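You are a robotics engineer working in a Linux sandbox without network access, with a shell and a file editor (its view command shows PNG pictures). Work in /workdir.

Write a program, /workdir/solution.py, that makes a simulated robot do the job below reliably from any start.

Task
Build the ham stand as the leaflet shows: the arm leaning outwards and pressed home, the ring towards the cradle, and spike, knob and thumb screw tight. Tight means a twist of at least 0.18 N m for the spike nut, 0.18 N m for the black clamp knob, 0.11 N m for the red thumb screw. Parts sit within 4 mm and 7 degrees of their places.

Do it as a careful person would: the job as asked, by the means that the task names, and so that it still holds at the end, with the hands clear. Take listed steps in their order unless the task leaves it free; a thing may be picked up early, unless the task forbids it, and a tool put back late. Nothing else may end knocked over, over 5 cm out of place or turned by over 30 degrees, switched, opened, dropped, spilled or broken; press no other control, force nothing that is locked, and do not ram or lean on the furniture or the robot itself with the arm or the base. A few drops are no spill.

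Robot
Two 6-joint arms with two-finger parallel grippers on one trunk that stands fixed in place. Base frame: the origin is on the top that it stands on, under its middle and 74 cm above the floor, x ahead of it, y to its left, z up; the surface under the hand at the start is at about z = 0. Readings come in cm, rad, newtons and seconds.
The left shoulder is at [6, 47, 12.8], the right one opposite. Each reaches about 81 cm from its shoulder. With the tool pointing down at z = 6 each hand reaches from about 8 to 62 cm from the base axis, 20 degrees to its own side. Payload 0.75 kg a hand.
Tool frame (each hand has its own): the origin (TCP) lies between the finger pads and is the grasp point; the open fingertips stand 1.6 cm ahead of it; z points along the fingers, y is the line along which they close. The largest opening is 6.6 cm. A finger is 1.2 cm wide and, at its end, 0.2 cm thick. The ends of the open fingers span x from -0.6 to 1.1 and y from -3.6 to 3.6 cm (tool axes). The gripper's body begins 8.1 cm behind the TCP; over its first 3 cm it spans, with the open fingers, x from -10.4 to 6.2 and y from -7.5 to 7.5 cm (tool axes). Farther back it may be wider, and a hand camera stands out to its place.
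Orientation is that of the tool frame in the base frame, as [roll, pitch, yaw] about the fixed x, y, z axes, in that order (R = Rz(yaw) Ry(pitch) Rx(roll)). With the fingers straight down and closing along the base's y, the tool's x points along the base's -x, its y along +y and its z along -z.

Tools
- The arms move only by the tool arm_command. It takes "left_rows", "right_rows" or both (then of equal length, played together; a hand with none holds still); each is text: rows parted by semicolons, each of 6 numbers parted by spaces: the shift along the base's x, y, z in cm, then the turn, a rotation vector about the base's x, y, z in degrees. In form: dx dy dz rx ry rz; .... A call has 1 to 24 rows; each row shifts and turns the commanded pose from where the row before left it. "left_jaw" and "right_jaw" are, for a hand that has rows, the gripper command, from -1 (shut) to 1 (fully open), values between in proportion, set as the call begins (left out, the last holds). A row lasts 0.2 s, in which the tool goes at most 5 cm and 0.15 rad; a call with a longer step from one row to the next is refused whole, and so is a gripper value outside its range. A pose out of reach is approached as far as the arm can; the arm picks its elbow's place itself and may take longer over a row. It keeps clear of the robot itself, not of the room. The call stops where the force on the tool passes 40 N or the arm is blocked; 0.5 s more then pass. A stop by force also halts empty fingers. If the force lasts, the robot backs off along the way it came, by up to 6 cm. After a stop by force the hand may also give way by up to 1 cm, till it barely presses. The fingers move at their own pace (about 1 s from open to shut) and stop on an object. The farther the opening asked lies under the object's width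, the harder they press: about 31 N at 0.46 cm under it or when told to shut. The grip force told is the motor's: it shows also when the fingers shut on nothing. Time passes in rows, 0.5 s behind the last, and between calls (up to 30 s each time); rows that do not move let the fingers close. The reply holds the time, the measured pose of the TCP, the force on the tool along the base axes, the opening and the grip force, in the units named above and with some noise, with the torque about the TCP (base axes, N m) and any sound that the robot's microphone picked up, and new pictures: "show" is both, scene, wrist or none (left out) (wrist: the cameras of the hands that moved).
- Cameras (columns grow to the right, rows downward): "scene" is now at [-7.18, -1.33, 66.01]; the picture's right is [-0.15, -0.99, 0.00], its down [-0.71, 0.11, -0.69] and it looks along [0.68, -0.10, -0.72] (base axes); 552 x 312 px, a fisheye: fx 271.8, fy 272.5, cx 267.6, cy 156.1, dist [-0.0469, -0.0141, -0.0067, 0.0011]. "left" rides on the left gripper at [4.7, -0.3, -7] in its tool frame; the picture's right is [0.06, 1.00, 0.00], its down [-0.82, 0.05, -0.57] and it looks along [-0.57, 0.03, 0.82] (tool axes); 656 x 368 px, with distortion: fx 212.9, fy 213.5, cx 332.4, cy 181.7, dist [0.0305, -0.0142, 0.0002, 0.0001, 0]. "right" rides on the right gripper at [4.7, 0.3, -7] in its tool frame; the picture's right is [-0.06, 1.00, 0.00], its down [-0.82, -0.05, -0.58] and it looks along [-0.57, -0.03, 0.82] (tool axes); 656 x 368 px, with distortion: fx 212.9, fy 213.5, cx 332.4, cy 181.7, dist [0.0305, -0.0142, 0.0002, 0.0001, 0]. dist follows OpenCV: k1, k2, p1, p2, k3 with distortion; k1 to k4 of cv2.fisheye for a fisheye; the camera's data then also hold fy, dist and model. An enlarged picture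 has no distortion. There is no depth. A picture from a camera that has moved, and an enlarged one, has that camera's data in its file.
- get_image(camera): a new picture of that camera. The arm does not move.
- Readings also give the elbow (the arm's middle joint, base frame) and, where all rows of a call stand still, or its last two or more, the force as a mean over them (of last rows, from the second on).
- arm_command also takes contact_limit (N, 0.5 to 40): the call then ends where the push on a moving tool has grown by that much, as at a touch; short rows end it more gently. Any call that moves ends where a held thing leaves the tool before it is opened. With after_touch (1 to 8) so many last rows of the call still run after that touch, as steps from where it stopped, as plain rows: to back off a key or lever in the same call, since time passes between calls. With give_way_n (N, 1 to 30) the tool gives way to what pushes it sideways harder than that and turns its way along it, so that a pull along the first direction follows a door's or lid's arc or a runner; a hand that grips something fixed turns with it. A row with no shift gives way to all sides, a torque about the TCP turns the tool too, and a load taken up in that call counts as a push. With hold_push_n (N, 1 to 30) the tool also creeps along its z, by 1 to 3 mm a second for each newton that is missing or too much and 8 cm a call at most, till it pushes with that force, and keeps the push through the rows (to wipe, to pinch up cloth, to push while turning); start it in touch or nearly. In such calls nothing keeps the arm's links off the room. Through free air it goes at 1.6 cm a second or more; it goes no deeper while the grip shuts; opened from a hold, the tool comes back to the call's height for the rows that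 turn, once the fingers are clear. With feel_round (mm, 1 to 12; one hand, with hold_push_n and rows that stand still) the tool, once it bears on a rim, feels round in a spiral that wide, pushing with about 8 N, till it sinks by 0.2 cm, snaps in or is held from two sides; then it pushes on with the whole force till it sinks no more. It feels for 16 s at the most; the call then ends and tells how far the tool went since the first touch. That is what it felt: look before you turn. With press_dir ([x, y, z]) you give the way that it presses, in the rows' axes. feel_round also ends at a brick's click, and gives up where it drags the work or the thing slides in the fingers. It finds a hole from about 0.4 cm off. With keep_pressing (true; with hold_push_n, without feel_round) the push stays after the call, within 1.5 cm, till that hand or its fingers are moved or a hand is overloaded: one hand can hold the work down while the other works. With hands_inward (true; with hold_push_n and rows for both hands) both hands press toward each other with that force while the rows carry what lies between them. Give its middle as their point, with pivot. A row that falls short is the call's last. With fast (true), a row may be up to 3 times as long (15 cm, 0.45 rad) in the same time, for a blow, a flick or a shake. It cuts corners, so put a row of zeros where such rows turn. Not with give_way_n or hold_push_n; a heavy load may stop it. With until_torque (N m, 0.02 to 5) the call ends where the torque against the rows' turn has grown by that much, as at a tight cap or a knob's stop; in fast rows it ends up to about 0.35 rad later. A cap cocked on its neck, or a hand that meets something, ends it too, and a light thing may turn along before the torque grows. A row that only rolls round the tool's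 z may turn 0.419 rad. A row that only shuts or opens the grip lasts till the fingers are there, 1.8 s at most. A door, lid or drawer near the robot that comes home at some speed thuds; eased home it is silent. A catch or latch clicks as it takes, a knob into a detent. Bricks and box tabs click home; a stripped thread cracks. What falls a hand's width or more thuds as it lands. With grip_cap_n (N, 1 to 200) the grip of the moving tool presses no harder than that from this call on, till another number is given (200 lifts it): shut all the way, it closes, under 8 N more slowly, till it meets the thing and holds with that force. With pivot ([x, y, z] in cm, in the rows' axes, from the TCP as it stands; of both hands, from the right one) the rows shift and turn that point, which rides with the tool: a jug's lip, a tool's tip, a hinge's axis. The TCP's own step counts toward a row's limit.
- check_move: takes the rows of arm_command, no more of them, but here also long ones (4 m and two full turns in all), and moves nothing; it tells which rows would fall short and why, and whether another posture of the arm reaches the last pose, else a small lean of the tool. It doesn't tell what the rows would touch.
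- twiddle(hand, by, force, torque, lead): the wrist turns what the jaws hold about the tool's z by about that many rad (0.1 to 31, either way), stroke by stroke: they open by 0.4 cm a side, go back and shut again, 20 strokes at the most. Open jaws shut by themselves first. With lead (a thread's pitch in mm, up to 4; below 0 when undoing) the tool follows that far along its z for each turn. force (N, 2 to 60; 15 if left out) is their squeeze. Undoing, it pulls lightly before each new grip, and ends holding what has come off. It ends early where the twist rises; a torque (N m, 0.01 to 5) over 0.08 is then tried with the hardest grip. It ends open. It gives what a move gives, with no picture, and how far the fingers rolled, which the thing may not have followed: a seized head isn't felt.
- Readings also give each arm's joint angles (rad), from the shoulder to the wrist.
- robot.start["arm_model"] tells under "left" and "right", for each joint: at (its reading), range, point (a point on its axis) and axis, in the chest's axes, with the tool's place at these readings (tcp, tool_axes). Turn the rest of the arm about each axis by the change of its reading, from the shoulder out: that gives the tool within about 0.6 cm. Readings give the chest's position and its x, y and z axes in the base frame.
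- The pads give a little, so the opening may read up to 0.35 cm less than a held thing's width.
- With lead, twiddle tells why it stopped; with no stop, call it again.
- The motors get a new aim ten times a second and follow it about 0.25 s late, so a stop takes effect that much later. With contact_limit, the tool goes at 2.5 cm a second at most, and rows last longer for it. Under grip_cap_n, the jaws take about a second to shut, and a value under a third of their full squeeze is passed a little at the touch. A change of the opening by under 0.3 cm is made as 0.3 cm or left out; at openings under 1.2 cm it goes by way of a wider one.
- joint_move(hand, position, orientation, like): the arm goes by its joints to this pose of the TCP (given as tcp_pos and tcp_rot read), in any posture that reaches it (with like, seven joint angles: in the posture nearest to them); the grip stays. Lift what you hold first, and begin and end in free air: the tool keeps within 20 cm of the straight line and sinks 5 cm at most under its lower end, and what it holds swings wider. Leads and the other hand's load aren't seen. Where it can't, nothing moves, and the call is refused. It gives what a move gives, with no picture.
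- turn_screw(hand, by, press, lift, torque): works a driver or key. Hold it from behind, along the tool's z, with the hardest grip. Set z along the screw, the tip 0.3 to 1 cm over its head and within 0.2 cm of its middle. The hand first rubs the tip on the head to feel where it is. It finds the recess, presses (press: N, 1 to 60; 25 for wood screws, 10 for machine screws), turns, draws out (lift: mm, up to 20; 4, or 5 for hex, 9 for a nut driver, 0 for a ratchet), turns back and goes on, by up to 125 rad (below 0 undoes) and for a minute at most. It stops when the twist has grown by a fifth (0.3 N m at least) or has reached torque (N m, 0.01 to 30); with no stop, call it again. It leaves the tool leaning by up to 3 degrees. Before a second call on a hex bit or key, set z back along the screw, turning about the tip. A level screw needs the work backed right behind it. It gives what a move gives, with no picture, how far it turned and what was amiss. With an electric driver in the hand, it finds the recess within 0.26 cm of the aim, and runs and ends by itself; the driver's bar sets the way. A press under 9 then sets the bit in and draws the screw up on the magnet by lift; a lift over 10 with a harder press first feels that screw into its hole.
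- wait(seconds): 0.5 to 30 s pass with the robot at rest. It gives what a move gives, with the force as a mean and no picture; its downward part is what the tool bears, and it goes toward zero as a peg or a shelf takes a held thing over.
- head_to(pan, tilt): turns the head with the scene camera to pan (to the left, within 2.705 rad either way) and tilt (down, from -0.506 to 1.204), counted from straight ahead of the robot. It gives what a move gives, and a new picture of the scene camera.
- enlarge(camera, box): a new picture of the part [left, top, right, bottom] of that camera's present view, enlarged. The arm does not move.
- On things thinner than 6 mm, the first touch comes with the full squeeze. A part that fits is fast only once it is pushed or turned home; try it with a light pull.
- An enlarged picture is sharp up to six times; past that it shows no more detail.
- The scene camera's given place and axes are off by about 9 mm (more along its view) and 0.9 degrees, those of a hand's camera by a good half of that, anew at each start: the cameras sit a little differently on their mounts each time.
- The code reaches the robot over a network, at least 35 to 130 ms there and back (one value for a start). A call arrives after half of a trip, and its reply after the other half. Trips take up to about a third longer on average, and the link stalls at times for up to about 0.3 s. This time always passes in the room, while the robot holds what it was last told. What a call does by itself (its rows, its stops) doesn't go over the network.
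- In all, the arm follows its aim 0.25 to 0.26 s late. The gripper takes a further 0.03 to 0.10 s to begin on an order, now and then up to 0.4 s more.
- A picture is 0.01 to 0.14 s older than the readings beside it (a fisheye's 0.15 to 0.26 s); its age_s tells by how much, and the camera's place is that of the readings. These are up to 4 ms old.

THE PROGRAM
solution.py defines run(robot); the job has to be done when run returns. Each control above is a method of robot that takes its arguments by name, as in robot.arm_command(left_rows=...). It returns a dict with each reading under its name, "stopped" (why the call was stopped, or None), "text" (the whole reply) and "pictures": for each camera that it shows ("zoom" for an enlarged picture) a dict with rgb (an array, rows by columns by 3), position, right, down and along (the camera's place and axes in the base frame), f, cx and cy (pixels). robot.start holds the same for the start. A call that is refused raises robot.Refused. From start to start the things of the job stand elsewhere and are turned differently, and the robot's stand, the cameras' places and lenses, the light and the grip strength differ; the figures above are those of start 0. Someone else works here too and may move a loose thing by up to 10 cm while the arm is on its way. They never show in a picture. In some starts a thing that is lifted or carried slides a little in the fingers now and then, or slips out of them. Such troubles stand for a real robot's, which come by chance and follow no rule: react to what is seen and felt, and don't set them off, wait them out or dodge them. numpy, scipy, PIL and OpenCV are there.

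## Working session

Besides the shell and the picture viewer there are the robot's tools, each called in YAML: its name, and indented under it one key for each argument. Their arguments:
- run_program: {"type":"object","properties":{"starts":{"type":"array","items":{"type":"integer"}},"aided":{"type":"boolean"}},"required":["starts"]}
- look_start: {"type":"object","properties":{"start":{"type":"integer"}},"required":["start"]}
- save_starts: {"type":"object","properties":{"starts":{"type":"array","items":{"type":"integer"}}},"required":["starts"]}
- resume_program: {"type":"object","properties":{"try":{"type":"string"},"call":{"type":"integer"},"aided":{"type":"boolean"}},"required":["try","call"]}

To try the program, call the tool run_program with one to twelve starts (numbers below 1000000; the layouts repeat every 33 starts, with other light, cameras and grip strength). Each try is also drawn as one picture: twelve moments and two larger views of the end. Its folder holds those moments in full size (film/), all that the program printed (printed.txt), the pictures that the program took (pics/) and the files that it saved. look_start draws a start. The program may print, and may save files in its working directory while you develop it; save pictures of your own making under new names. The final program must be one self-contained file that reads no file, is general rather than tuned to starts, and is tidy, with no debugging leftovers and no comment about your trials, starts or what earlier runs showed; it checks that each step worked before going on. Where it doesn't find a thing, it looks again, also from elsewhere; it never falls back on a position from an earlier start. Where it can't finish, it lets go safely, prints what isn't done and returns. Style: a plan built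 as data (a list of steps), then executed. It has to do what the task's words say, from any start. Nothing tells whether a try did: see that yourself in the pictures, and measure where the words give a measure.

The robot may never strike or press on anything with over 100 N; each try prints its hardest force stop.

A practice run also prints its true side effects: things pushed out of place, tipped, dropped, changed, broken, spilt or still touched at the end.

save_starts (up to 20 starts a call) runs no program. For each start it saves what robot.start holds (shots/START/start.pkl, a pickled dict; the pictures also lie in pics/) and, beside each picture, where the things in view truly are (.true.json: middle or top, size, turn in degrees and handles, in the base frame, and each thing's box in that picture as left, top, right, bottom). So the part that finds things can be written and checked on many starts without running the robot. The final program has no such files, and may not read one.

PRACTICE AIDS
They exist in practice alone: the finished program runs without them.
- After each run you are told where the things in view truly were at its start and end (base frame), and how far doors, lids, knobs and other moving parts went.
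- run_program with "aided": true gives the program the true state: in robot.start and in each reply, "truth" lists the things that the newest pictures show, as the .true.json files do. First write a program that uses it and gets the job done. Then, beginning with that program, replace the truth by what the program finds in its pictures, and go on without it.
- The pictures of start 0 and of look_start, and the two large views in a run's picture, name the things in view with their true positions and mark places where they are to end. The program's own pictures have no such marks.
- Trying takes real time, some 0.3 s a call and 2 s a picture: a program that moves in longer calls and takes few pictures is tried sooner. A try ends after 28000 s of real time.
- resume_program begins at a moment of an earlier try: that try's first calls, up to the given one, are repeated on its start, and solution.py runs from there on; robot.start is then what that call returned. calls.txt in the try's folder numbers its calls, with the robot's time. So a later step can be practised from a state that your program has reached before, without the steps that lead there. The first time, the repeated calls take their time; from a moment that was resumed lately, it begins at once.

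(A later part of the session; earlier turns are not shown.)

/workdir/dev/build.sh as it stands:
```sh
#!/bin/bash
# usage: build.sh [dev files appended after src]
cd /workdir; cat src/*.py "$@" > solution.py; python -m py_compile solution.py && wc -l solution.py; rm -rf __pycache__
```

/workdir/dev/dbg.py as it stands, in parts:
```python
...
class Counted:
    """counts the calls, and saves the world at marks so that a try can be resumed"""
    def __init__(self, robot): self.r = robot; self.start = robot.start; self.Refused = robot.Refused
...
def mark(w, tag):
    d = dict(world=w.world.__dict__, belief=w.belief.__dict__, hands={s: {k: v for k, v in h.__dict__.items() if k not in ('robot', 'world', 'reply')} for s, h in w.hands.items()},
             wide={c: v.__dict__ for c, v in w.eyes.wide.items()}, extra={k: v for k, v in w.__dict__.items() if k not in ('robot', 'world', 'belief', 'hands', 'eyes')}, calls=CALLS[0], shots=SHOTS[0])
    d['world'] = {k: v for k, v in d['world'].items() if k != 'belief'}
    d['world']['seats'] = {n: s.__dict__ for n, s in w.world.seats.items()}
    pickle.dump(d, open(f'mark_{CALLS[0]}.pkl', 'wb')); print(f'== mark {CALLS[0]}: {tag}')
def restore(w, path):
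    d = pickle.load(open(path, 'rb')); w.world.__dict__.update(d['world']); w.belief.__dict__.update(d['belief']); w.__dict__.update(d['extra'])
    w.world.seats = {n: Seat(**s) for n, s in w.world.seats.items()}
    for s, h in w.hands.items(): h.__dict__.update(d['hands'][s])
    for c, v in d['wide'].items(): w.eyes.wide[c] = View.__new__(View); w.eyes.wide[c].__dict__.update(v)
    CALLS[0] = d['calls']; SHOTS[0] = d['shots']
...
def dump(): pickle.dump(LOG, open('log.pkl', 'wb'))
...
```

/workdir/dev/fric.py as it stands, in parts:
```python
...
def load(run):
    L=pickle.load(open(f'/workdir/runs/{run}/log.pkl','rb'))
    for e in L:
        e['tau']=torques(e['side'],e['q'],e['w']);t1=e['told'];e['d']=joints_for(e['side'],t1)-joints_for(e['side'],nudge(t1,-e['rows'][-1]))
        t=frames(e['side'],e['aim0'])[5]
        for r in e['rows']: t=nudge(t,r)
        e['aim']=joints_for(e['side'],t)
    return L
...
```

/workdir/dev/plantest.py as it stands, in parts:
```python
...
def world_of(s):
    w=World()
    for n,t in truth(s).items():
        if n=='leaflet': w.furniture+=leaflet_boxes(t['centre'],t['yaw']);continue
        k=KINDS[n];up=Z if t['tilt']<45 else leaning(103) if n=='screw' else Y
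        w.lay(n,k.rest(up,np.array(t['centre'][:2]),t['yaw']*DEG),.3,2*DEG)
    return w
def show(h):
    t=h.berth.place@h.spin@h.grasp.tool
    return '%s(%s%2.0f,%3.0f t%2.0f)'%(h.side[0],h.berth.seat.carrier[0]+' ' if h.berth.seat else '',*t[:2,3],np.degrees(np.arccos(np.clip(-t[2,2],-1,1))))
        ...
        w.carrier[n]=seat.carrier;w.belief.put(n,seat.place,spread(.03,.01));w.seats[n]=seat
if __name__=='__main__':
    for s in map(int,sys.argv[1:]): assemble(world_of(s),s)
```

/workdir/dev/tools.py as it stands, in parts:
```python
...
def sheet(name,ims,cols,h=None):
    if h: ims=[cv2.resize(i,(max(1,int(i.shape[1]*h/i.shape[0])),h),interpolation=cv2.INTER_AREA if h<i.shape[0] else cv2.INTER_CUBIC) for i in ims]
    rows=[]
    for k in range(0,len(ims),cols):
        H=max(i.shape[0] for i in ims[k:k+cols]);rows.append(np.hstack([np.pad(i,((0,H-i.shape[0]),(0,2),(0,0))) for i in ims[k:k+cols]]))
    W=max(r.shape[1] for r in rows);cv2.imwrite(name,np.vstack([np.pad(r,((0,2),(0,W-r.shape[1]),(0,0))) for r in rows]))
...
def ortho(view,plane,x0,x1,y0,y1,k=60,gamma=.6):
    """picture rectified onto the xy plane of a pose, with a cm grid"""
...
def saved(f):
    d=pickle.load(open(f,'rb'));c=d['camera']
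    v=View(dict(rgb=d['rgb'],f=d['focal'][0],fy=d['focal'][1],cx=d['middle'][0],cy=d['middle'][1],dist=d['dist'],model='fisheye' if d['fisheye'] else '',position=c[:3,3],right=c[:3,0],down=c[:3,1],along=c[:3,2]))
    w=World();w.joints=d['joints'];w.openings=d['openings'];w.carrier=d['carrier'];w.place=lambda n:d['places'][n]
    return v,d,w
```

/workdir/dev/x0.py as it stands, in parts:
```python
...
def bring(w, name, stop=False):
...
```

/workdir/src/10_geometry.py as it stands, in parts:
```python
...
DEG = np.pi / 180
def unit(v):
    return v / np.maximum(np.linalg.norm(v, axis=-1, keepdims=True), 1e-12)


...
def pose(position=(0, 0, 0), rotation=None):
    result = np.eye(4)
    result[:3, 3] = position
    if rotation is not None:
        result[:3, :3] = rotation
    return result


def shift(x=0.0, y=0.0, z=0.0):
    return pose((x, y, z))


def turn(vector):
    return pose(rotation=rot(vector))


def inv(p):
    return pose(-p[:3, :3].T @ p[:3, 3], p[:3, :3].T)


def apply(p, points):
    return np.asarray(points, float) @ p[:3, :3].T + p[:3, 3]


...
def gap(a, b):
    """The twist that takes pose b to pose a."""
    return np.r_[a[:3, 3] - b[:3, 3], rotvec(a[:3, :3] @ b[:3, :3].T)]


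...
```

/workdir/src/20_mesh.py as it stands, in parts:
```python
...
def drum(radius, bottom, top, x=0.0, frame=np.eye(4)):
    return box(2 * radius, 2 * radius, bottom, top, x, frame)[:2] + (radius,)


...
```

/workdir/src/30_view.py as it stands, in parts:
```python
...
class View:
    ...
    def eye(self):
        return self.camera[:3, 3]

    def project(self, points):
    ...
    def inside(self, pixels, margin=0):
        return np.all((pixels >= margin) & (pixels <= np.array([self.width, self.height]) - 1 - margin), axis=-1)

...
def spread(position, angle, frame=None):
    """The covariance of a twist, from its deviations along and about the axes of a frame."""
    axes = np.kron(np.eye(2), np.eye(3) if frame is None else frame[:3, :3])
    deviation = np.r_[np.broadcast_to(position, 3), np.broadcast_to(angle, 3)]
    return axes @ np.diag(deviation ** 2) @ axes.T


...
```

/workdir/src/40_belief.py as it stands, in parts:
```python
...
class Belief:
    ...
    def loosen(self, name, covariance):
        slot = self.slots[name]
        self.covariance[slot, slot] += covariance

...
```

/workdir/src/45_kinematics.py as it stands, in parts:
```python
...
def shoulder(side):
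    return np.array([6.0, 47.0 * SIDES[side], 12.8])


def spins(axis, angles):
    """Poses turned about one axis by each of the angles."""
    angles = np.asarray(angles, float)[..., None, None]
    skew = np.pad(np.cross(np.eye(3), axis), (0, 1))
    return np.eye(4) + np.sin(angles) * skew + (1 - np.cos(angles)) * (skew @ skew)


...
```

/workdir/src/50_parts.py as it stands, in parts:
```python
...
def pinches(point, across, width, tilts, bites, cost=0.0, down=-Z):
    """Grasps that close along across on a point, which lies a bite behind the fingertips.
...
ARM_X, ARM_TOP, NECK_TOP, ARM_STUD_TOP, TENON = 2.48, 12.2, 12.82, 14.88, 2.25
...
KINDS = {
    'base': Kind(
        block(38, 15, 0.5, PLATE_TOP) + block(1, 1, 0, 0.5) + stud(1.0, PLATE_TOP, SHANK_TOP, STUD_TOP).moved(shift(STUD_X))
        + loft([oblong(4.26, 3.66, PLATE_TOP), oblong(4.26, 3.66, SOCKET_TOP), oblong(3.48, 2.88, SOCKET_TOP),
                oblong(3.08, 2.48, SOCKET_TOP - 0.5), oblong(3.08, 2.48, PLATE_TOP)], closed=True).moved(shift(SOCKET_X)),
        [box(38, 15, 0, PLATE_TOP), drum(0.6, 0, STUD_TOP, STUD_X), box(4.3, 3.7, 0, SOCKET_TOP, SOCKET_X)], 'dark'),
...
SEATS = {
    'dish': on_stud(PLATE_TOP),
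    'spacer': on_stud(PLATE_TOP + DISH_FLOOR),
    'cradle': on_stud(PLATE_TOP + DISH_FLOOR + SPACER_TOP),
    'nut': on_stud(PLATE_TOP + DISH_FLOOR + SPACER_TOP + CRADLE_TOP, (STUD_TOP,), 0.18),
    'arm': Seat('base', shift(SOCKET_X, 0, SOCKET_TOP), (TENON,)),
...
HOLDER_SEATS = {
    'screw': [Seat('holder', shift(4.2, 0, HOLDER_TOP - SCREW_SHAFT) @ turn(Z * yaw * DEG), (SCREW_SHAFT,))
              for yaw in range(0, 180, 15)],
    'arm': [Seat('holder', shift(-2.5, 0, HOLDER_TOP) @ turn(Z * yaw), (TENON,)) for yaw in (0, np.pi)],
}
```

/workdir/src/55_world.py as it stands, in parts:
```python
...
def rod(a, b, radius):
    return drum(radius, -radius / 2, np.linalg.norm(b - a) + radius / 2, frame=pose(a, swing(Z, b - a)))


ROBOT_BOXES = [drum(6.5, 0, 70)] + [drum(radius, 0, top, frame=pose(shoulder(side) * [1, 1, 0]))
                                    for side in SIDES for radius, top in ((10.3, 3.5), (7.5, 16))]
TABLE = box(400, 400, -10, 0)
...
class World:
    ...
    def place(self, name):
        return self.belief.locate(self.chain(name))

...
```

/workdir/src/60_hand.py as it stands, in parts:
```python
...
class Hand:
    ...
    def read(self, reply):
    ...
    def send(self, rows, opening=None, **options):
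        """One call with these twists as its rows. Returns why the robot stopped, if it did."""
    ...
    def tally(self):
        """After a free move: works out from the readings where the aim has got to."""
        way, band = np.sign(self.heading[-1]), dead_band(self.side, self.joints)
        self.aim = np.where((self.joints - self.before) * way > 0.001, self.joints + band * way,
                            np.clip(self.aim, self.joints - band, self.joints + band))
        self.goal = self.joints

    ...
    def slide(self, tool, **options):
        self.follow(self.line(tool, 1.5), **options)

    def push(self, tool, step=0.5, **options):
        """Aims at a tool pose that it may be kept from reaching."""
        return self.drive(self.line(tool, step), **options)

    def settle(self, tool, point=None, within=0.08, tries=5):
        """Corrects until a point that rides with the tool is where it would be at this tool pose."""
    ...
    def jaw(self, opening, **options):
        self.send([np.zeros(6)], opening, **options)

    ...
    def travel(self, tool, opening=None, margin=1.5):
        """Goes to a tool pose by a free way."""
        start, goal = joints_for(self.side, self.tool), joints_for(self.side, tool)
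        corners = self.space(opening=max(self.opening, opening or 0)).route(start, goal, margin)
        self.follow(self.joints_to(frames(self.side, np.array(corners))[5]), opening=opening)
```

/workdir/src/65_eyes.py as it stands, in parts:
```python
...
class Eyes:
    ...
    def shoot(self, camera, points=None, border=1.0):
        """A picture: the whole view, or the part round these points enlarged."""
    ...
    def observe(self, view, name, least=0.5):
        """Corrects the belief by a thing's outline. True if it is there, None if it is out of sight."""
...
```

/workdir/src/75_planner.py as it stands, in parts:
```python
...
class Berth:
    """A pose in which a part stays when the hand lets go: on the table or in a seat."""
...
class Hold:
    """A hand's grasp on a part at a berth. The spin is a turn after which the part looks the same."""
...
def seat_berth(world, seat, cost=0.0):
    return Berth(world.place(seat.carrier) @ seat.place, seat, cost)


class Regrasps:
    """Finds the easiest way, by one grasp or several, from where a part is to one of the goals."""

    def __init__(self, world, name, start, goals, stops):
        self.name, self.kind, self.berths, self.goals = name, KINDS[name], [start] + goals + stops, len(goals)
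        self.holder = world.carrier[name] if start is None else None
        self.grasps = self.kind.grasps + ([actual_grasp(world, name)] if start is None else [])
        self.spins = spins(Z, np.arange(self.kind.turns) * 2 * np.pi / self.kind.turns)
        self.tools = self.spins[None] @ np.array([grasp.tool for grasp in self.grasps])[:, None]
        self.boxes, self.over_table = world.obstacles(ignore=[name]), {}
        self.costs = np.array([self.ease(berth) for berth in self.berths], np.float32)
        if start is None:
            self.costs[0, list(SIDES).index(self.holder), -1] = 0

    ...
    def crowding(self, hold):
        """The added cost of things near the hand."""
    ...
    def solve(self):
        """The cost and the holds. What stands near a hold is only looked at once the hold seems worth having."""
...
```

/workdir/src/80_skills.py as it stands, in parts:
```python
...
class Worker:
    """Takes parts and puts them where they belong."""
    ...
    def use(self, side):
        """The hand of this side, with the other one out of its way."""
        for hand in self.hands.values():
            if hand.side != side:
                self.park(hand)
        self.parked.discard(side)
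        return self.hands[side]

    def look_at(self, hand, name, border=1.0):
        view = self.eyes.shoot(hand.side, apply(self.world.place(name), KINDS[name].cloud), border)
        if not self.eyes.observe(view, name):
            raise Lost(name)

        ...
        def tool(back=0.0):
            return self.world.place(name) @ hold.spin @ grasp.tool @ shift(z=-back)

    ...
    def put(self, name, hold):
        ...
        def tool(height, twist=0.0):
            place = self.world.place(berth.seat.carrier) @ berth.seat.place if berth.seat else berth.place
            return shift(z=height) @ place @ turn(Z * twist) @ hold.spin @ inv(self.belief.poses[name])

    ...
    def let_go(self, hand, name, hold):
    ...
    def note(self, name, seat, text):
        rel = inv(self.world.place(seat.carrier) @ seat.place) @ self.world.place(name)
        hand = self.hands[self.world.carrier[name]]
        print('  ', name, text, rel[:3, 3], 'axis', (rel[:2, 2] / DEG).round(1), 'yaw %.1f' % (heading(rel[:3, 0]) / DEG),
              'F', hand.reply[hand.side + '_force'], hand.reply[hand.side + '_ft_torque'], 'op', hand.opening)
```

```bash
cd /workdir && cat > tmp/t.py <<'E'
exec(open('/workdir/dev/plantest.py').read().rsplit("if __name__",1)[0])
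for s in (0,8,4):
    w=world_of(s)
    for n,seat in SEATS.items():
        if n!='screw': w.carrier[n]=seat.carrier;w.belief.put(n,seat.place,spread(.03,.01));w.seats[n]=seat
    start=Berth(w.place('screw'));goal=seat_berth(w,SEATS['screw']);stops=[seat_berth(w,x) for x in HOLDER_SEATS['screw']]
    R=Regrasps(w,'screw',start,[goal],stops)
    print(s,'goal',goal.place[:3,3],'dist',np.linalg.norm(goal.place[:2,3]-shoulder('right')[:2]))
    for b in (0,1,2,5):
        c=R.costs[b].min(axis=2);print(b,[(i,int(np.isfinite(c[i]).sum())) for i in (0,1)],sorted({int(round(np.degrees(np.arctan2(np.cross(-Z,R.grasps[g].tool[:3,2])@X,-R.grasps[g].tool[2,2])))) for g in np.flatnonzero(np.isfinite(c[1]))}))
    print([show(h) for h in R.solve()[1]])
E
python tmp/t.py
```

```text
0 goal [ 31.   -10.48  23.46] dist 44.25732029845458
0 [(0, 38), (1, 72)] [-150, -145, -140, -135, -130, -125, -120, -115, -110, -105, -100, -95, -90, -85, -80, 80, 85, 90, 95, 100, 105, 110, 115, 120, 125, 130, 135, 140, 145, 150]
1 [(0, 0), (1, 6)] [0]
2 [(0, 0), (1, 162)] [-70, -65, -60, -55, -50, -45, -40, -35, -30, -25, -20, -15, -10, -5, 0, 5, 10, 15, 20, 25, 30, 35, 40, 45, 50, 55, 60, 65, 70]
5 [(0, 0), (1, 162)] [-70, -65, -60, -55, -50, -45, -40, -35, -30, -25, -20, -15, -10, -5, 0, 5, 10, 15, 20, 25, 30, 35, 40, 45, 50, 55, 60, 65, 70]
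[]
8 goal [ 26.   -10.48  23.46] dist 41.63784816726243
0 [(0, 0), (1, 188)] [-160, -155, -150, -145, -140, -135, -130, -125, -120, -115, -110, -105, -100, -95, -90, -85, -80, -75, -70, -65, -60, -55, -50, 50, 55, 60, 65, 70, 75, 80, 85, 90, 95, 100, 105, 110, 115, 120, 125, 130, 135, 140, 145, 150, 155, 160]
1 [(0, 0), (1, 6)] [0]
2 [(0, 0), (1, 162)] [-70, -65, -60, -55, -50, -45, -40, -35, -30, -25, -20, -15, -10, -5, 0, 5, 10, 15, 20, 25, 30, 35, 40, 45, 50, 55, 60, 65, 70]
5 [(0, 0), (1, 162)] [-70, -65, -60, -55, -50, -45, -40, -35, -30, -25, -20, -15, -10, -5, 0, 5, 10, 15, 20, 25, 30, 35, 40, 45, 50, 55, 60, 65, 70]
[]
4 goal [ 36.   -15.48  23.46] dist 43.51448494467101
0 [(0, 0), (1, 188)] [-160, -155, -150, -145, -140, -135, -130, -125, -120, -115, -110, -105, -100, -95, -90, -85, -80, -75, -70, -65, -60, -55, -50, 50, 55, 60, 65, 70, 75, 80, 85, 90, 95, 100, 105, 110, 115, 120, 125, 130, 135, 140, 145, 150, 155, 160]
1 [(0, 0), (1, 6)] [0]
2 [(0, 0), (1, 162)] [-70, -65, -60, -55, -50, -45, -40, -35, -30, -25, -20, -15, -10, -5, 0, 5, 10, 15, 20, 25, 30, 35, 40, 45, 50, 55, 60, 65, 70]
5 [(0, 0), (1, 162)] [-70, -65, -60, -55, -50, -45, -40, -35, -30, -25, -20, -15, -10, -5, 0, 5, 10, 15, 20, 25, 30, 35, 40, 45, 50, 55, 60, 65, 70]
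[]
```

```bash
cd /workdir && cat >> tmp/t.py <<'E'
    R=Regrasps(w,'screw',start,[goal],stops)
    for b in (0,1,2,5):
        ok=[]
        for g in range(len(R.grasps)):
            for k in range(2):
                if np.isfinite(R.costs[b,1,g,k]) and np.isfinite(R.crowding(Hold('right',R.grasps[g],R.spins[k],R.berths[b]))):
                    t=R.grasps[g].tool;ok.append(int(round(np.degrees(np.arctan2(t[:3,2]@t[:3,0]*0+(-t[2,0]),-t[2,2])))))
        print('  berth',b,sorted(set(ok)))
E
sed -i 's/^    for b in (0,1,2,5):\n        c=/XX/' tmp/t.py; python tmp/t.py | grep -e berth -e goal
```

```text
0 goal [ 31.   -10.48  23.46] dist 44.25732029845458
  berth 0 []
  berth 1 [0]
  berth 2 [-60, -55, -50, -45, -40, -35, -30, -25, -20, -15, -10, -5, 0, 5, 10, 15, 20, 25, 30, 35, 40, 45, 50, 55, 60, 65, 70]
  berth 5 [-60, -55, -50, -45, -40, -35, -30, -25, -20, -15, -10, -5, 0, 5, 10, 15, 20, 25, 30, 35, 40, 45, 50, 55, 60, 65, 70]
8 goal [ 26.   -10.48  23.46] dist 41.63784816726243
  berth 0 [-150, -145, -140, -135, -125, -120, -115, 115, 120, 130, 135, 140, 145, 150, 155, 160]
  berth 1 [0]
  berth 2 [-60, -55, -50, -45, -40, -35, -30, -25, -20, -15, -10, -5, 0, 5, 10, 15, 20, 25, 30, 35, 40, 45, 50, 55, 60, 65, 70]
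  berth 5 [-60, -55, -50, -45, -40, -35, -30, -25, -20, -15, -10, -5, 0, 5, 10, 15, 20, 25, 30, 35, 40, 45, 50, 55, 60, 65, 70]
4 goal [ 36.   -15.48  23.46] dist 43.51448494467101
  berth 0 [-150, -145, -140, -135, -130, -125, -120, -115, -110, -105, -100, -95, -90, -85, -80, -75, 85, 90, 95, 100, 105, 110, 115, 120, 125, 130, 135, 140, 145, 150, 155, 160]
  berth 1 [0]
  berth 2 [-60, -55, -50, -45, -40, -35, -30, -25, -20, -15, -10, -5, 0, 5, 10, 15, 20, 25, 30, 35, 40, 45, 50, 55, 60, 65, 70]
  berth 5 [-60, -55, -50, -45, -40, -35, -30, -25, -20, -15, -10, -5, 0, 5, 10, 15, 20, 25, 30, 35, 40, 45, 50, 55, 60, 65, 70]
```

```bash
cd /workdir && cat > tmp/t.py <<'E'
exec(open('/workdir/dev/tools.py').read())
ims=[]
for f in ['runs/018_start8/v048_arm.pkl','runs/018_start8/v047_arm.pkl']:
    v,d,w=saved(f);print(v.eye)
    n=unit(v.eye*[1,1,0]);plane=pose((0,0,0),np.c_[np.cross(Z,n),Z,n])
    ims.append(ortho(v,plane,-12,12,-3,50,16))
for f in sorted(glob.glob('runs/018_start8/v00[3-9]_base.pkl')+glob.glob('runs/014_start*/v0*_base.pkl')):
    v,d,w=saved(f)
    if v.inside(v.project(np.array([[0,0,5.]])),10)[0] and apply(inv(v.camera),5*Z)[2]>5:
        print(f,v.eye);n=unit(v.eye*[1,1,0]);plane=pose((0,0,0),np.c_[np.cross(Z,n),Z,n]);ims.append(ortho(v,plane,-12,12,-3,50,16))
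sheet('tmp/a.png',ims[:5],5)
E
python tmp/t.py
```

```text
[ 38.662 -15.24   11.226]
[ 33.617 -17.42   13.143]
runs/014_start0/v005_base.pkl [38.4    5.791 22.578]
runs/014_start0/v006_base.pkl [39.788  4.892 18.234]
runs/014_start0/v023_base.pkl [ 34.193 -23.421  24.827]
runs/014_start0/v025_base.pkl [ 31.264 -16.055  23.994]
runs/014_start0/v027_base.pkl [ 38.273 -17.089  21.622]
runs/014_start9/v023_base.pkl [ 38.83  -14.066  16.548]
runs/014_start9/v024_base.pkl [40.142 -3.332 26.388]
runs/014_start9/v027_base.pkl [40.961 -3.499 25.204]
runs/018_start8/v004_base.pkl [33.252  6.525 22.222]
runs/018_start8/v005_base.pkl [33.915  5.224 17.706]
runs/018_start8/v006_base.pkl [31.895 13.312 20.487]
runs/018_start8/v008_base.pkl [ 42.093 -11.443  16.532]
runs/018_start8/v009_base.pkl [ 28.227 -27.558  10.066]
```

View /workdir/tmp/a.png

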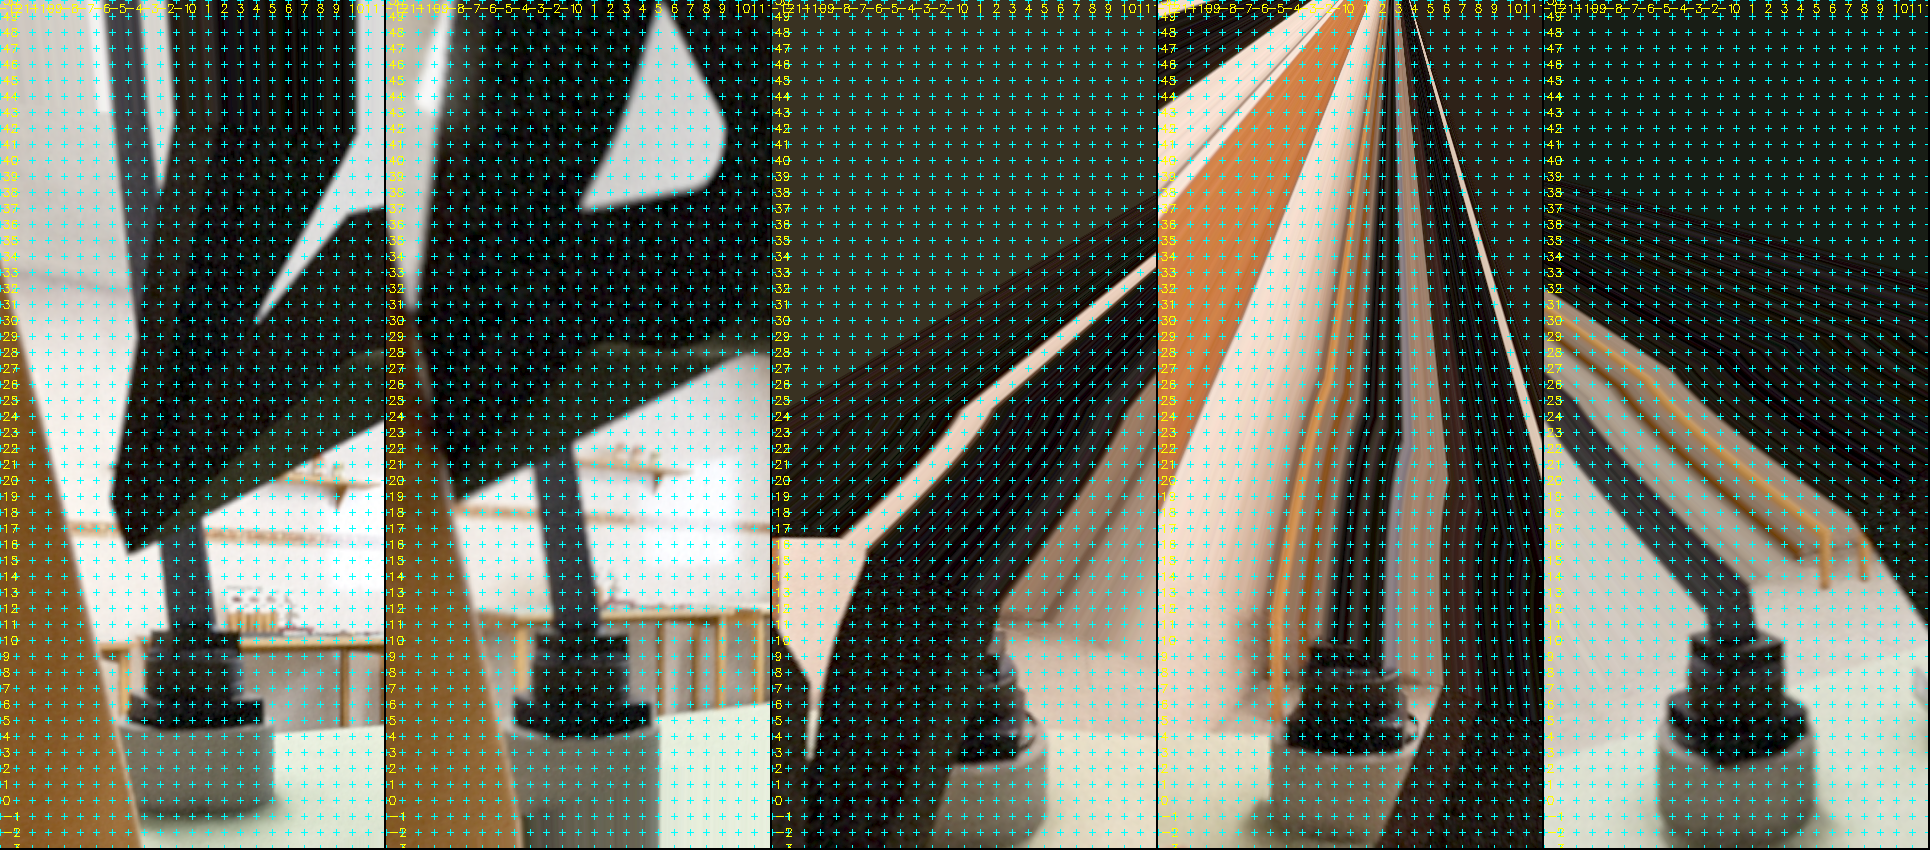

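```bash
cd /workdir && python - <<'E'
p='src/55_world.py';s=open(p).read()
s=s.replace('''ROBOT_BOXES = [drum(6.5, 0, 70)] + [drum(radius, 0, top, frame=pose(shoulder(side) * [1, 1, 0]))
                                    for side in SIDES for radius, top in ((10.3, 3.5), (7.5, 16))]''','''ROBOT_BOXES = ([drum(5.5, 0, 6.5), drum(4, 0, 11), rod(10 * Z, np.array([-9, 0, 62]), 2.8)]
               + [drum(radius, 0, top, frame=pose(shoulder(side) * [1, 1, 0]))
                  for side in SIDES for radius, top in ((10.3, 3.5), (7.5, 16))])''')
open(p,'w').write(s)
p='src/75_planner.py';s=open(p).read()
s=s.replace("def __init__(self, world, name, start, goals, stops):","def __init__(self, world, name, start, goals, stops, grasps=None):")
s=s.replace("self.grasps = self.kind.grasps + (","self.grasps = (grasps or self.kind.grasps) + (")
open(p,'w').write(s)
E
cat > dev/x4.py <<'E'
PRESSES = pinches((1.75, 0, ARM_TOP), Y, 0.3, range(-40, 41, 5), (0,))
def press(w):
    world = w.world; berth = Berth(world.place('arm'))
    hold = Regrasps(world, 'arm', berth, [berth], [], PRESSES).solve()[1][0]; print(show(hold))
    hand = w.use(hold.side); s = hand.side
    def tool(z): return shift(z=z) @ world.place('arm') @ hold.grasp.tool
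    hand.travel(tool(4), hold.grasp.opening); w.look_at(hand, 'arm')
    hand.slide(tool(0.6)); hand.settle(tool(0.6)); hand.push(tool(-.1))
    def tell(): print('  press', (inv(world.place('arm') @ hold.grasp.tool) @ hand.tool)[:3, 3], hand.reply[s + '_force'])
    tell()
    for f in (10, 20, 30):
        hand.send(np.zeros((10, 6)), hold_push_n=f, press_dir=[0, 0, -1]); tell()
    print(hand.reply['text']); print(hand.reply.keys())
    hand.aim = hand.goal = hand.joints
    hand.slide(tool(4)); w.belief.loosen('arm', spread((0, 0, .2), 0)); w.look_at(hand, 'arm')
def run(robot):
    w = Worker(Counted(robot)); restore(w, '/workdir/runs/018_start8/mark_334.pkl')
    try:
        press(w); mark(w, 'pressed')
        KINDS['ring'].grasps = [g for g in KINDS['ring'].grasps if g.cost < 5]
        bring(w, 'ring')
    except Trouble as e:
        print('TROUBLE', repr(e))
    dump()
E
dev/build.sh dev/dbg.py dev/x0.py dev/x4.py
```

```text
1552 solution.py
```

resume_program:
  try: "018_start8"
  call: 334

```text
start 8: the program crashed; ended at 542 s after 0 calls; force stops 0; side effects: none; picture: runs/019_start8/film.png
truly, at the start (base frame, cm): slate stand base middle [26.0, 0.0, 3.3], turned -90.0 degrees; steel drip dish middle [32.9, 30.2, 1.0], turned -88.0 degrees; black spacer middle [31.7, 44.1, 1.0], turned 86.0 degrees; steel ham cradle middle [0.5, 19.5, 2.1], turned 37.0 degrees; hoof ring middle [22.2, -48.4, 4.3], turned -127.0 degrees; thick brass washer middle [12.1, -24.3, 0.5], turned 120.0 degrees; spike nut middle [46.6, 27.5, 1.3], turned -82.0 degrees; wooden stand arm middle [39.1, -10.6, 1.7], turned 164.0 degrees; black clamp knob middle [47.1, -32.0, 1.4], turned -60.0 degrees; red thumb screw middle [44.8, -23.8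, 0.9], turned -158.0 degrees; leaflet middle [56.1, 2.2, 13.3], turned -90.0 degrees; small parts holder middle [34.5, -30.0, 1.2], turned 180.0 degrees
truly, at the end (base frame, cm): slate stand base middle [26.0, 0.0, 3.3], turned -90.0 degrees; steel drip dish middle [26.0, 10.9, 3.3], turned -125.0 degrees; black spacer middle [26.0, 11.0, 3.7], turned 63.0 degrees; steel ham cradle middle [26.0, 11.0, 6.8], turned 85.0 degrees; hoof ring middle [22.2, -48.4, 4.3], turned -127.0 degrees; thick brass washer middle [12.1, -24.3, 0.5], turned 120.0 degrees; spike nut middle [26.0, 11.0, 7.5], turned 77.0 degrees; wooden stand arm middle [26.0, -14.6, 11.0], turned -90.0 degrees; black clamp knob middle [47.1, -32.0, 1.4], turned -60.0 degrees; red thumb screw middle [44.8, -23.8, 0.9], turned -158.0 degrees; small parts holder middle [34.5, -30.0, 1.2], turned 180.0 degrees; leaflet middle [56.1, 2.2, 13.3], turned -90.0 degrees
Traceback (most recent call last):
  File "solution.py", line 1545, in run
    w = Worker(Counted(robot)); restore(w, '/workdir/runs/018_start8/mark_334.pkl')
  File "solution.py", line 1281, in __init__
    self.eyes = Eyes(robot, self.world, self.hands)
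                ~~~~^^^^^^^^^^^^^^^^^^^^^^^^^^^^^^^
  File "solution.py", line 1006, in __init__
    self.wide = {camera: self.view(camera, picture) for camera, picture in robot.start['pictures'].items()}
                         ~~~~~~~~~^^^^^^^^^^^^^^^^^
  File "solution.py", line 1015, in view
    view.mount = [LENS, camera + ' lens', inv(self.hands[camera].told @ LENS) @ view.told]
                                              ~~~~~~~~~~^^^^^^^^
KeyError: 'zoom'
```

```bash
cd /workdir && cat >> dev/dbg.py <<'E'
def resumed(robot, path):
    r = Counted(robot); r.start = pickle.load(open('/workdir/shots/0/start.pkl', 'rb')); w = Worker(r); restore(w, '/workdir/runs/' + path + '.pkl'); return w
E
sed -i "s#w = Worker(Counted(robot)); restore(w, '/workdir/runs/018_start8/mark_334.pkl')#w = resumed(robot, '018_start8/mark_334')#" dev/x4.py && grep -n resumed dev/x4.py && dev/build.sh dev/dbg.py dev/x0.py dev/x4.py
```

```text
17:    w = resumed(robot, '018_start8/mark_334')
1554 solution.py
```

resume_program:
  try: "018_start8"
  call: 334

```text
start 8: the program ran to its end; ended at 561 s after 11 calls; force stops 0; side effects: none; picture: runs/020_start8/film.png
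truly, at the start (base frame, cm): slate stand base middle [26.0, 0.0, 3.3], turned -90.0 degrees; steel drip dish middle [32.9, 30.2, 1.0], turned -88.0 degrees; black spacer middle [31.7, 44.1, 1.0], turned 86.0 degrees; steel ham cradle middle [0.5, 19.5, 2.1], turned 37.0 degrees; hoof ring middle [22.2, -48.4, 4.3], turned -127.0 degrees; thick brass washer middle [12.1, -24.3, 0.5], turned 120.0 degrees; spike nut middle [46.6, 27.5, 1.3], turned -82.0 degrees; wooden stand arm middle [39.1, -10.6, 1.7], turned 164.0 degrees; black clamp knob middle [47.1, -32.0, 1.4], turned -60.0 degrees; red thumb screw middle [44.8, -23.8, 0.9], turned -158.0 degrees; leaflet middle [56.1, 2.2, 13.3], turned -90.0 degrees; small parts holder middle [34.5, -30.0, 1.2], turned 180.0 degrees
truly, at the end (base frame, cm): slate stand base middle [26.0, 0.0, 3.3], turned -90.0 degrees; steel drip dish middle [26.0, 10.9, 3.3], turned -125.0 degrees; black spacer middle [26.0, 11.0, 3.7], turned 64.0 degrees; steel ham cradle middle [26.0, 11.0, 6.8], turned 85.0 degrees; hoof ring middle [22.2, -48.4, 4.3], turned -127.0 degrees; thick brass washer middle [12.1, -24.3, 0.5], turned 120.0 degrees; spike nut middle [26.0, 11.0, 7.5], turned 77.0 degrees; wooden stand arm middle [26.0, -14.6, 10.9], turned -90.0 degrees; black clamp knob middle [47.1, -32.0, 1.4], turned -60.0 degrees; red thumb screw middle [44.8, -23.8, 0.9], turned -158.0 degrees; small parts holder middle [34.5, -30.0, 1.2], turned 180.0 degrees; leaflet middle [56.1, 2.2, 13.3], turned -90.0 degrees
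r(26,-15 t 0)
   #49 right arm sup 0.74 surp 2.2 d [0.33 0.04 0.2 ] [ 0.1 -0.3  0.6]
  press [ 0.02 -0.04 -0.03] [1.8, 2.1, 8.0]
   SOUND 341 heard: snap
  press [-0.03 -0.07  0.08] [2.7, 2.9, 14.4]
  press [ 0.   -0.06  0.07] [-1.8, -4.5, 22.2]
  press [ 0.01 -0.07  0.05] [-0.2, -1.3, 38.2]
clock: 559.4
left_tcp_pos: [23.93, 50.07, 32.1]
left_tcp_rot: [3.122, 0.012, -3.11]
left_force: [4.5, 0.4, 4.3]
left_mean force: [4.55, 0.12, 3.98]
left_ft_torque: [0.01, -0.18, -0.03]
left_opening: 6.55
left_gripper_force: 0.1
left_joint angles: [-0.152, -0.536, 0.0, 1.752, -0.017, 1.911, -0.127]
left_elbow: [-4.08, 45.49, 41.61]
right_tcp_pos: [26.36, -15.33, 18.31]
right_tcp_rot: [-3.129, 0.0, -1.51]
right_force: [-0.2, -1.3, 38.2]
right_mean force: [-0.23, -1.53, 35.69]
right_ft_torque: [-0.53, 0.59, 0.01]
right_opening: 1.87
right_gripper_force: 2.1
right_joint angles: [1.004, 0.061, 0.0, 1.646, -0.01, 1.428, -0.627]
right_elbow: [10.19, -40.38, 42.41]
right joints allow a turn about the tool's z of: [3.665, -2.443]
chest position: [-0.01, -0.0, 12.81]
chest axes: [[1.0, 0.0, 0.0003], [0.0, 1.0, -0.0001], [-0.0003, 0.0001, 1.0]]
head pan, tilt: [-0.161, 1.084]
dict_keys(['stopped', 'text', 'clock', 'left_tcp_pos', 'left_tcp_rot', 'left_force', 'left_mean force', 'left_ft_torque', 'left_opening', 'left_gripper_force', 'left_joint angles', 'left_elbow', 'right_tcp_pos', 'right_tcp_rot', 'right_force', 'right_mean force', 'right_ft_torque', 'right_opening', 'right_gripper_force', 'right_joint angles', 'right_elbow', "right joints allow a turn about the tool's z of", 'chest position', 'chest axes', 'head pan, tilt', 'pictures'])
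   #50 right arm sup 0.71 surp 0.8 d [ 0.02 -0.05 -0.06] [-0.1 -0.1  0. ]
== mark 345: pressed
TROUBLE Trouble('no hand can bring the ring to its place')
```

```bash
cd /workdir && head -3 runs/020_start8/calls.txt; tail -3 runs/020_start8/calls.txt
cat > dev/x5.py <<'E'
def run(robot):
    w = resumed(robot, '020_start8/mark_345')
    try:
        hand, hold, tool = bring(w, 'ring', True); mark(w, 'ring down')
        for d in (-.4, -.6):
            hand.push(tool(d)); w.note('ring', SEATS['ring'], 'pushed')
        w.look_at(hand, 'ring')
        w.let_go(hand, 'ring', hold)
    except Trouble as e:
        print('TROUBLE', repr(e))
    dump()
E
dev/build.sh dev/dbg.py dev/x0.py dev/x5.py
```

```text
1 3.5 s arm_command
2 4.8 s arm_command
3 7.4 s arm_command
343 559.4 s arm_command
344 560.5 s arm_command
345 560.6 s enlarge
1541 solution.py
```

resume_program:
  try: "020_start8"
  call: 345

```text
start 8: the program ran to its end; ended at 595 s after 32 calls; force stops 0; side effects: none; picture: runs/021_start8/film.png
truly, at the start (base frame, cm): slate stand base middle [26.0, 0.0, 3.3], turned -90.0 degrees; steel drip dish middle [32.9, 30.2, 1.0], turned -88.0 degrees; black spacer middle [31.7, 44.1, 1.0], turned 86.0 degrees; steel ham cradle middle [0.5, 19.5, 2.1], turned 37.0 degrees; hoof ring middle [22.2, -48.4, 4.3], turned -127.0 degrees; thick brass washer middle [12.1, -24.3, 0.5], turned 120.0 degrees; spike nut middle [46.6, 27.5, 1.3], turned -82.0 degrees; wooden stand arm middle [39.1, -10.6, 1.7], turned 164.0 degrees; black clamp knob middle [47.1, -32.0, 1.4], turned -60.0 degrees; red thumb screw middle [44.8, -23.8, 0.9], turned -158.0 degrees; leaflet middle [56.1, 2.2, 13.3], turned -90.0 degrees; small parts holder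 middle [34.5, -30.0, 1.2], turned 180.0 degrees
truly, at the end (base frame, cm): slate stand base middle [26.0, 0.0, 3.3], turned -90.0 degrees; steel drip dish middle [26.0, 10.9, 3.3], turned -125.0 degrees; black spacer middle [26.0, 11.0, 3.7], turned 64.0 degrees; steel ham cradle middle [26.0, 11.0, 6.8], turned 85.0 degrees; hoof ring middle [26.0, -11.8, 20.4], turned -90.0 degrees; thick brass washer middle [12.1, -24.3, 0.5], turned 120.0 degrees; spike nut middle [26.0, 11.0, 7.5], turned 77.0 degrees; wooden stand arm middle [26.0, -14.6, 10.9], turned -90.0 degrees; black clamp knob middle [47.1, -32.0, 1.4], turned -60.0 degrees; red thumb screw middle [44.8, -23.8, 0.9], turned -158.0 degrees; small parts holder middle [34.5, -30.0, 1.2], turned 180.0 degrees; leaflet middle [56.1, 2.2, 13.3], turned -90.0 degrees
ring plan r(24,-46 t 5) r(a 26,-11 t 5)
   #51 right ring sup 0.69 surp 0.7 d [0.27 0.04 0.01] [-0.1 -0.2  0.3]
   #52 right ring sup 0.71 surp 0.8 d [ 0.   -0.04 -0.01] [0.  0.1 0. ]
   #53 right ring sup 0.73 surp 0.4 d [-0.01 -0.06  0.1 ] [-0.3  0.2  0.1]
== mark 357: picked ring
ring plan r(a 26,-11 t 5)
   #54 right ring sup 0.72 surp 0.2 d [-0.01  0.01  0.02] [0.1 0.  0. ]
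   #54 right arm sup 0.72 surp 1.0 d [ 0.09  0.07 -0.03] [ 0.3 -0.1  0. ]
   ring over gate [0.05 0.09 2.95] axis [-0.2 -0.1] yaw -0.2 F [10.1, 16.4, 7.6] [-0.12, 0.17, 0.02] op 1.83
   ring through gate 2.08 [-0.12 -0.02  2.07] axis [0.3 0. ] yaw -0.0 F [10.1, 16.7, 6.5] [-0.24, 0.02, -0.05] op 1.83
   ring over gate [-0.04 -0.05  0.93] axis [ 0.3 -0.1] yaw -0.2 F [9.8, 15.7, 5.6] [-0.11, 0.19, -0.03] op 1.83
   ring through gate 0.02 [0.02 0.07 0.03] axis [-0.  -0.2] yaw 0.0 F [7.3, 12.7, 4.9] [-0.29, 0.01, -0.03] op 1.83
   ring down [0.02 0.07 0.03] axis [-0.  -0.2] yaw 0.0 F [5.5, 8.9, 2.2] [-0.1, -0.14, -0.01] op 1.83
== mark 371: ring down
   ring pushed [0.04 0.04 0.03] axis [ 0.1 -0.2] yaw -0.0 F [9.0, 15.1, 9.0] [-0.38, 0.13, 0.04] op 1.83
   ring pushed [-0.03  0.05 -0.05] axis [ 0.3 -0.3] yaw -0.0 F [9.9, 16.3, 8.8] [-0.43, 0.07, -0.02] op 1.83
   #55 right ring sup 0.71 surp 3.2 d [-0.04 -0.04  0.04] [-0.3  0.1  0.1]
   #56 right ring sup 0.26 surp 1.6 d [0.07 0.06 0.02] [-1.6  0.5  1.1]
TROUBLE Lost('ring')
```

```bash
cd /workdir && cat > dev/x5.py <<'E'
def sag(w, a=16, sigma=12):
    t = np.array([0, 0, 1.8, 0, -1, 0]) * sigma * DEG
    w.world.seat('ring', SEATS['ring'], shift(-1.8) @ turn(-Y * a * DEG) @ shift(1.8), spread(.1, 1.5 * DEG) + np.outer(t, t))
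def tell(w, n):
    print('  rel', n, gap(inv(w.world.place(SEATS[n].carrier) @ SEATS[n].place) @ w.world.place(n), np.eye(4)) / np.repeat([1, DEG], 3))
def run(robot):
    w = resumed(robot, '021_start8/mark_371'); hand = w.hands['right']
    try:
        hand.jaw(3.4); sag(w, 25); hand.tally(); hand.slide(hand.tool @ shift(z=-4)); w.look_at(hand, 'ring', 3); tell(w, 'ring'); mark(w, 'ring on')
        hand, hold, tool = bring(w, 'washer', True); mark(w, 'washer down')
        sag(w, 5, 5); v = w.eyes.shoot('right'); w.eyes.observe(v, 'ring'); w.eyes.observe(v, 'washer'); tell(w, 'ring'); tell(w, 'washer')
        hand.jaw(4.2); w.world.seat('washer', SEATS['washer'], shift(z=.3), spread((.05, .05, .5), .15)); hand.tally(); hand.slide(hand.tool @ shift(z=-4))
        sag(w, 10); v = w.eyes.shoot('right', apply(w.world.place('ring'), KINDS['ring'].cloud), 2); w.eyes.observe(v, 'ring'); w.eyes.observe(v, 'washer'); tell(w, 'ring'); tell(w, 'washer')
        mark(w, 'washer on')
    except Trouble as e:
        print('TROUBLE', repr(e))
    dump()
E
dev/build.sh dev/dbg.py dev/x0.py dev/x5.py
```

```text
1547 solution.py
```

resume_program:
  try: "021_start8"
  call: 371

```text
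start 8: the program ran to its end; ended at 592 s after 3 calls; force stops 0; side effects: none; picture: runs/022_start8/film.png
truly, at the start (base frame, cm): slate stand base middle [26.0, 0.0, 3.3], turned -90.0 degrees; steel drip dish middle [32.9, 30.2, 1.0], turned -88.0 degrees; black spacer middle [31.7, 44.1, 1.0], turned 86.0 degrees; steel ham cradle middle [0.5, 19.5, 2.1], turned 37.0 degrees; hoof ring middle [22.2, -48.4, 4.3], turned -127.0 degrees; thick brass washer middle [12.1, -24.3, 0.5], turned 120.0 degrees; spike nut middle [46.6, 27.5, 1.3], turned -82.0 degrees; wooden stand arm middle [39.1, -10.6, 1.7], turned 164.0 degrees; black clamp knob middle [47.1, -32.0, 1.4], turned -60.0 degrees; red thumb screw middle [44.8, -23.8, 0.9], turned -158.0 degrees; leaflet middle [56.1, 2.2, 13.3], turned -90.0 degrees; small parts holder middle [34.5, -30.0, 1.2], turned 180.0 degrees
truly, at the end (base frame, cm): slate stand base middle [26.0, 0.0, 3.3], turned -90.0 degrees; steel drip dish middle [26.0, 10.9, 3.3], turned -125.0 degrees; black spacer middle [26.0, 11.0, 3.7], turned 64.0 degrees; steel ham cradle middle [26.0, 11.0, 6.8], turned 85.0 degrees; hoof ring middle [21.5, -43.4, 3.6], turned -125.0 degrees; thick brass washer middle [12.1, -24.3, 0.5], turned 120.0 degrees; spike nut middle [26.0, 11.0, 7.5], turned 77.0 degrees; wooden stand arm middle [26.0, -14.6, 10.9], turned -90.0 degrees; black clamp knob middle [47.1, -32.0, 1.4], turned -60.0 degrees; red thumb screw middle [44.8, -23.8, 0.9], turned -158.0 degrees; small parts holder middle [34.5, -30.0, 1.2], turned 180.0 degrees
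TROUBLE Lost('ring')
```

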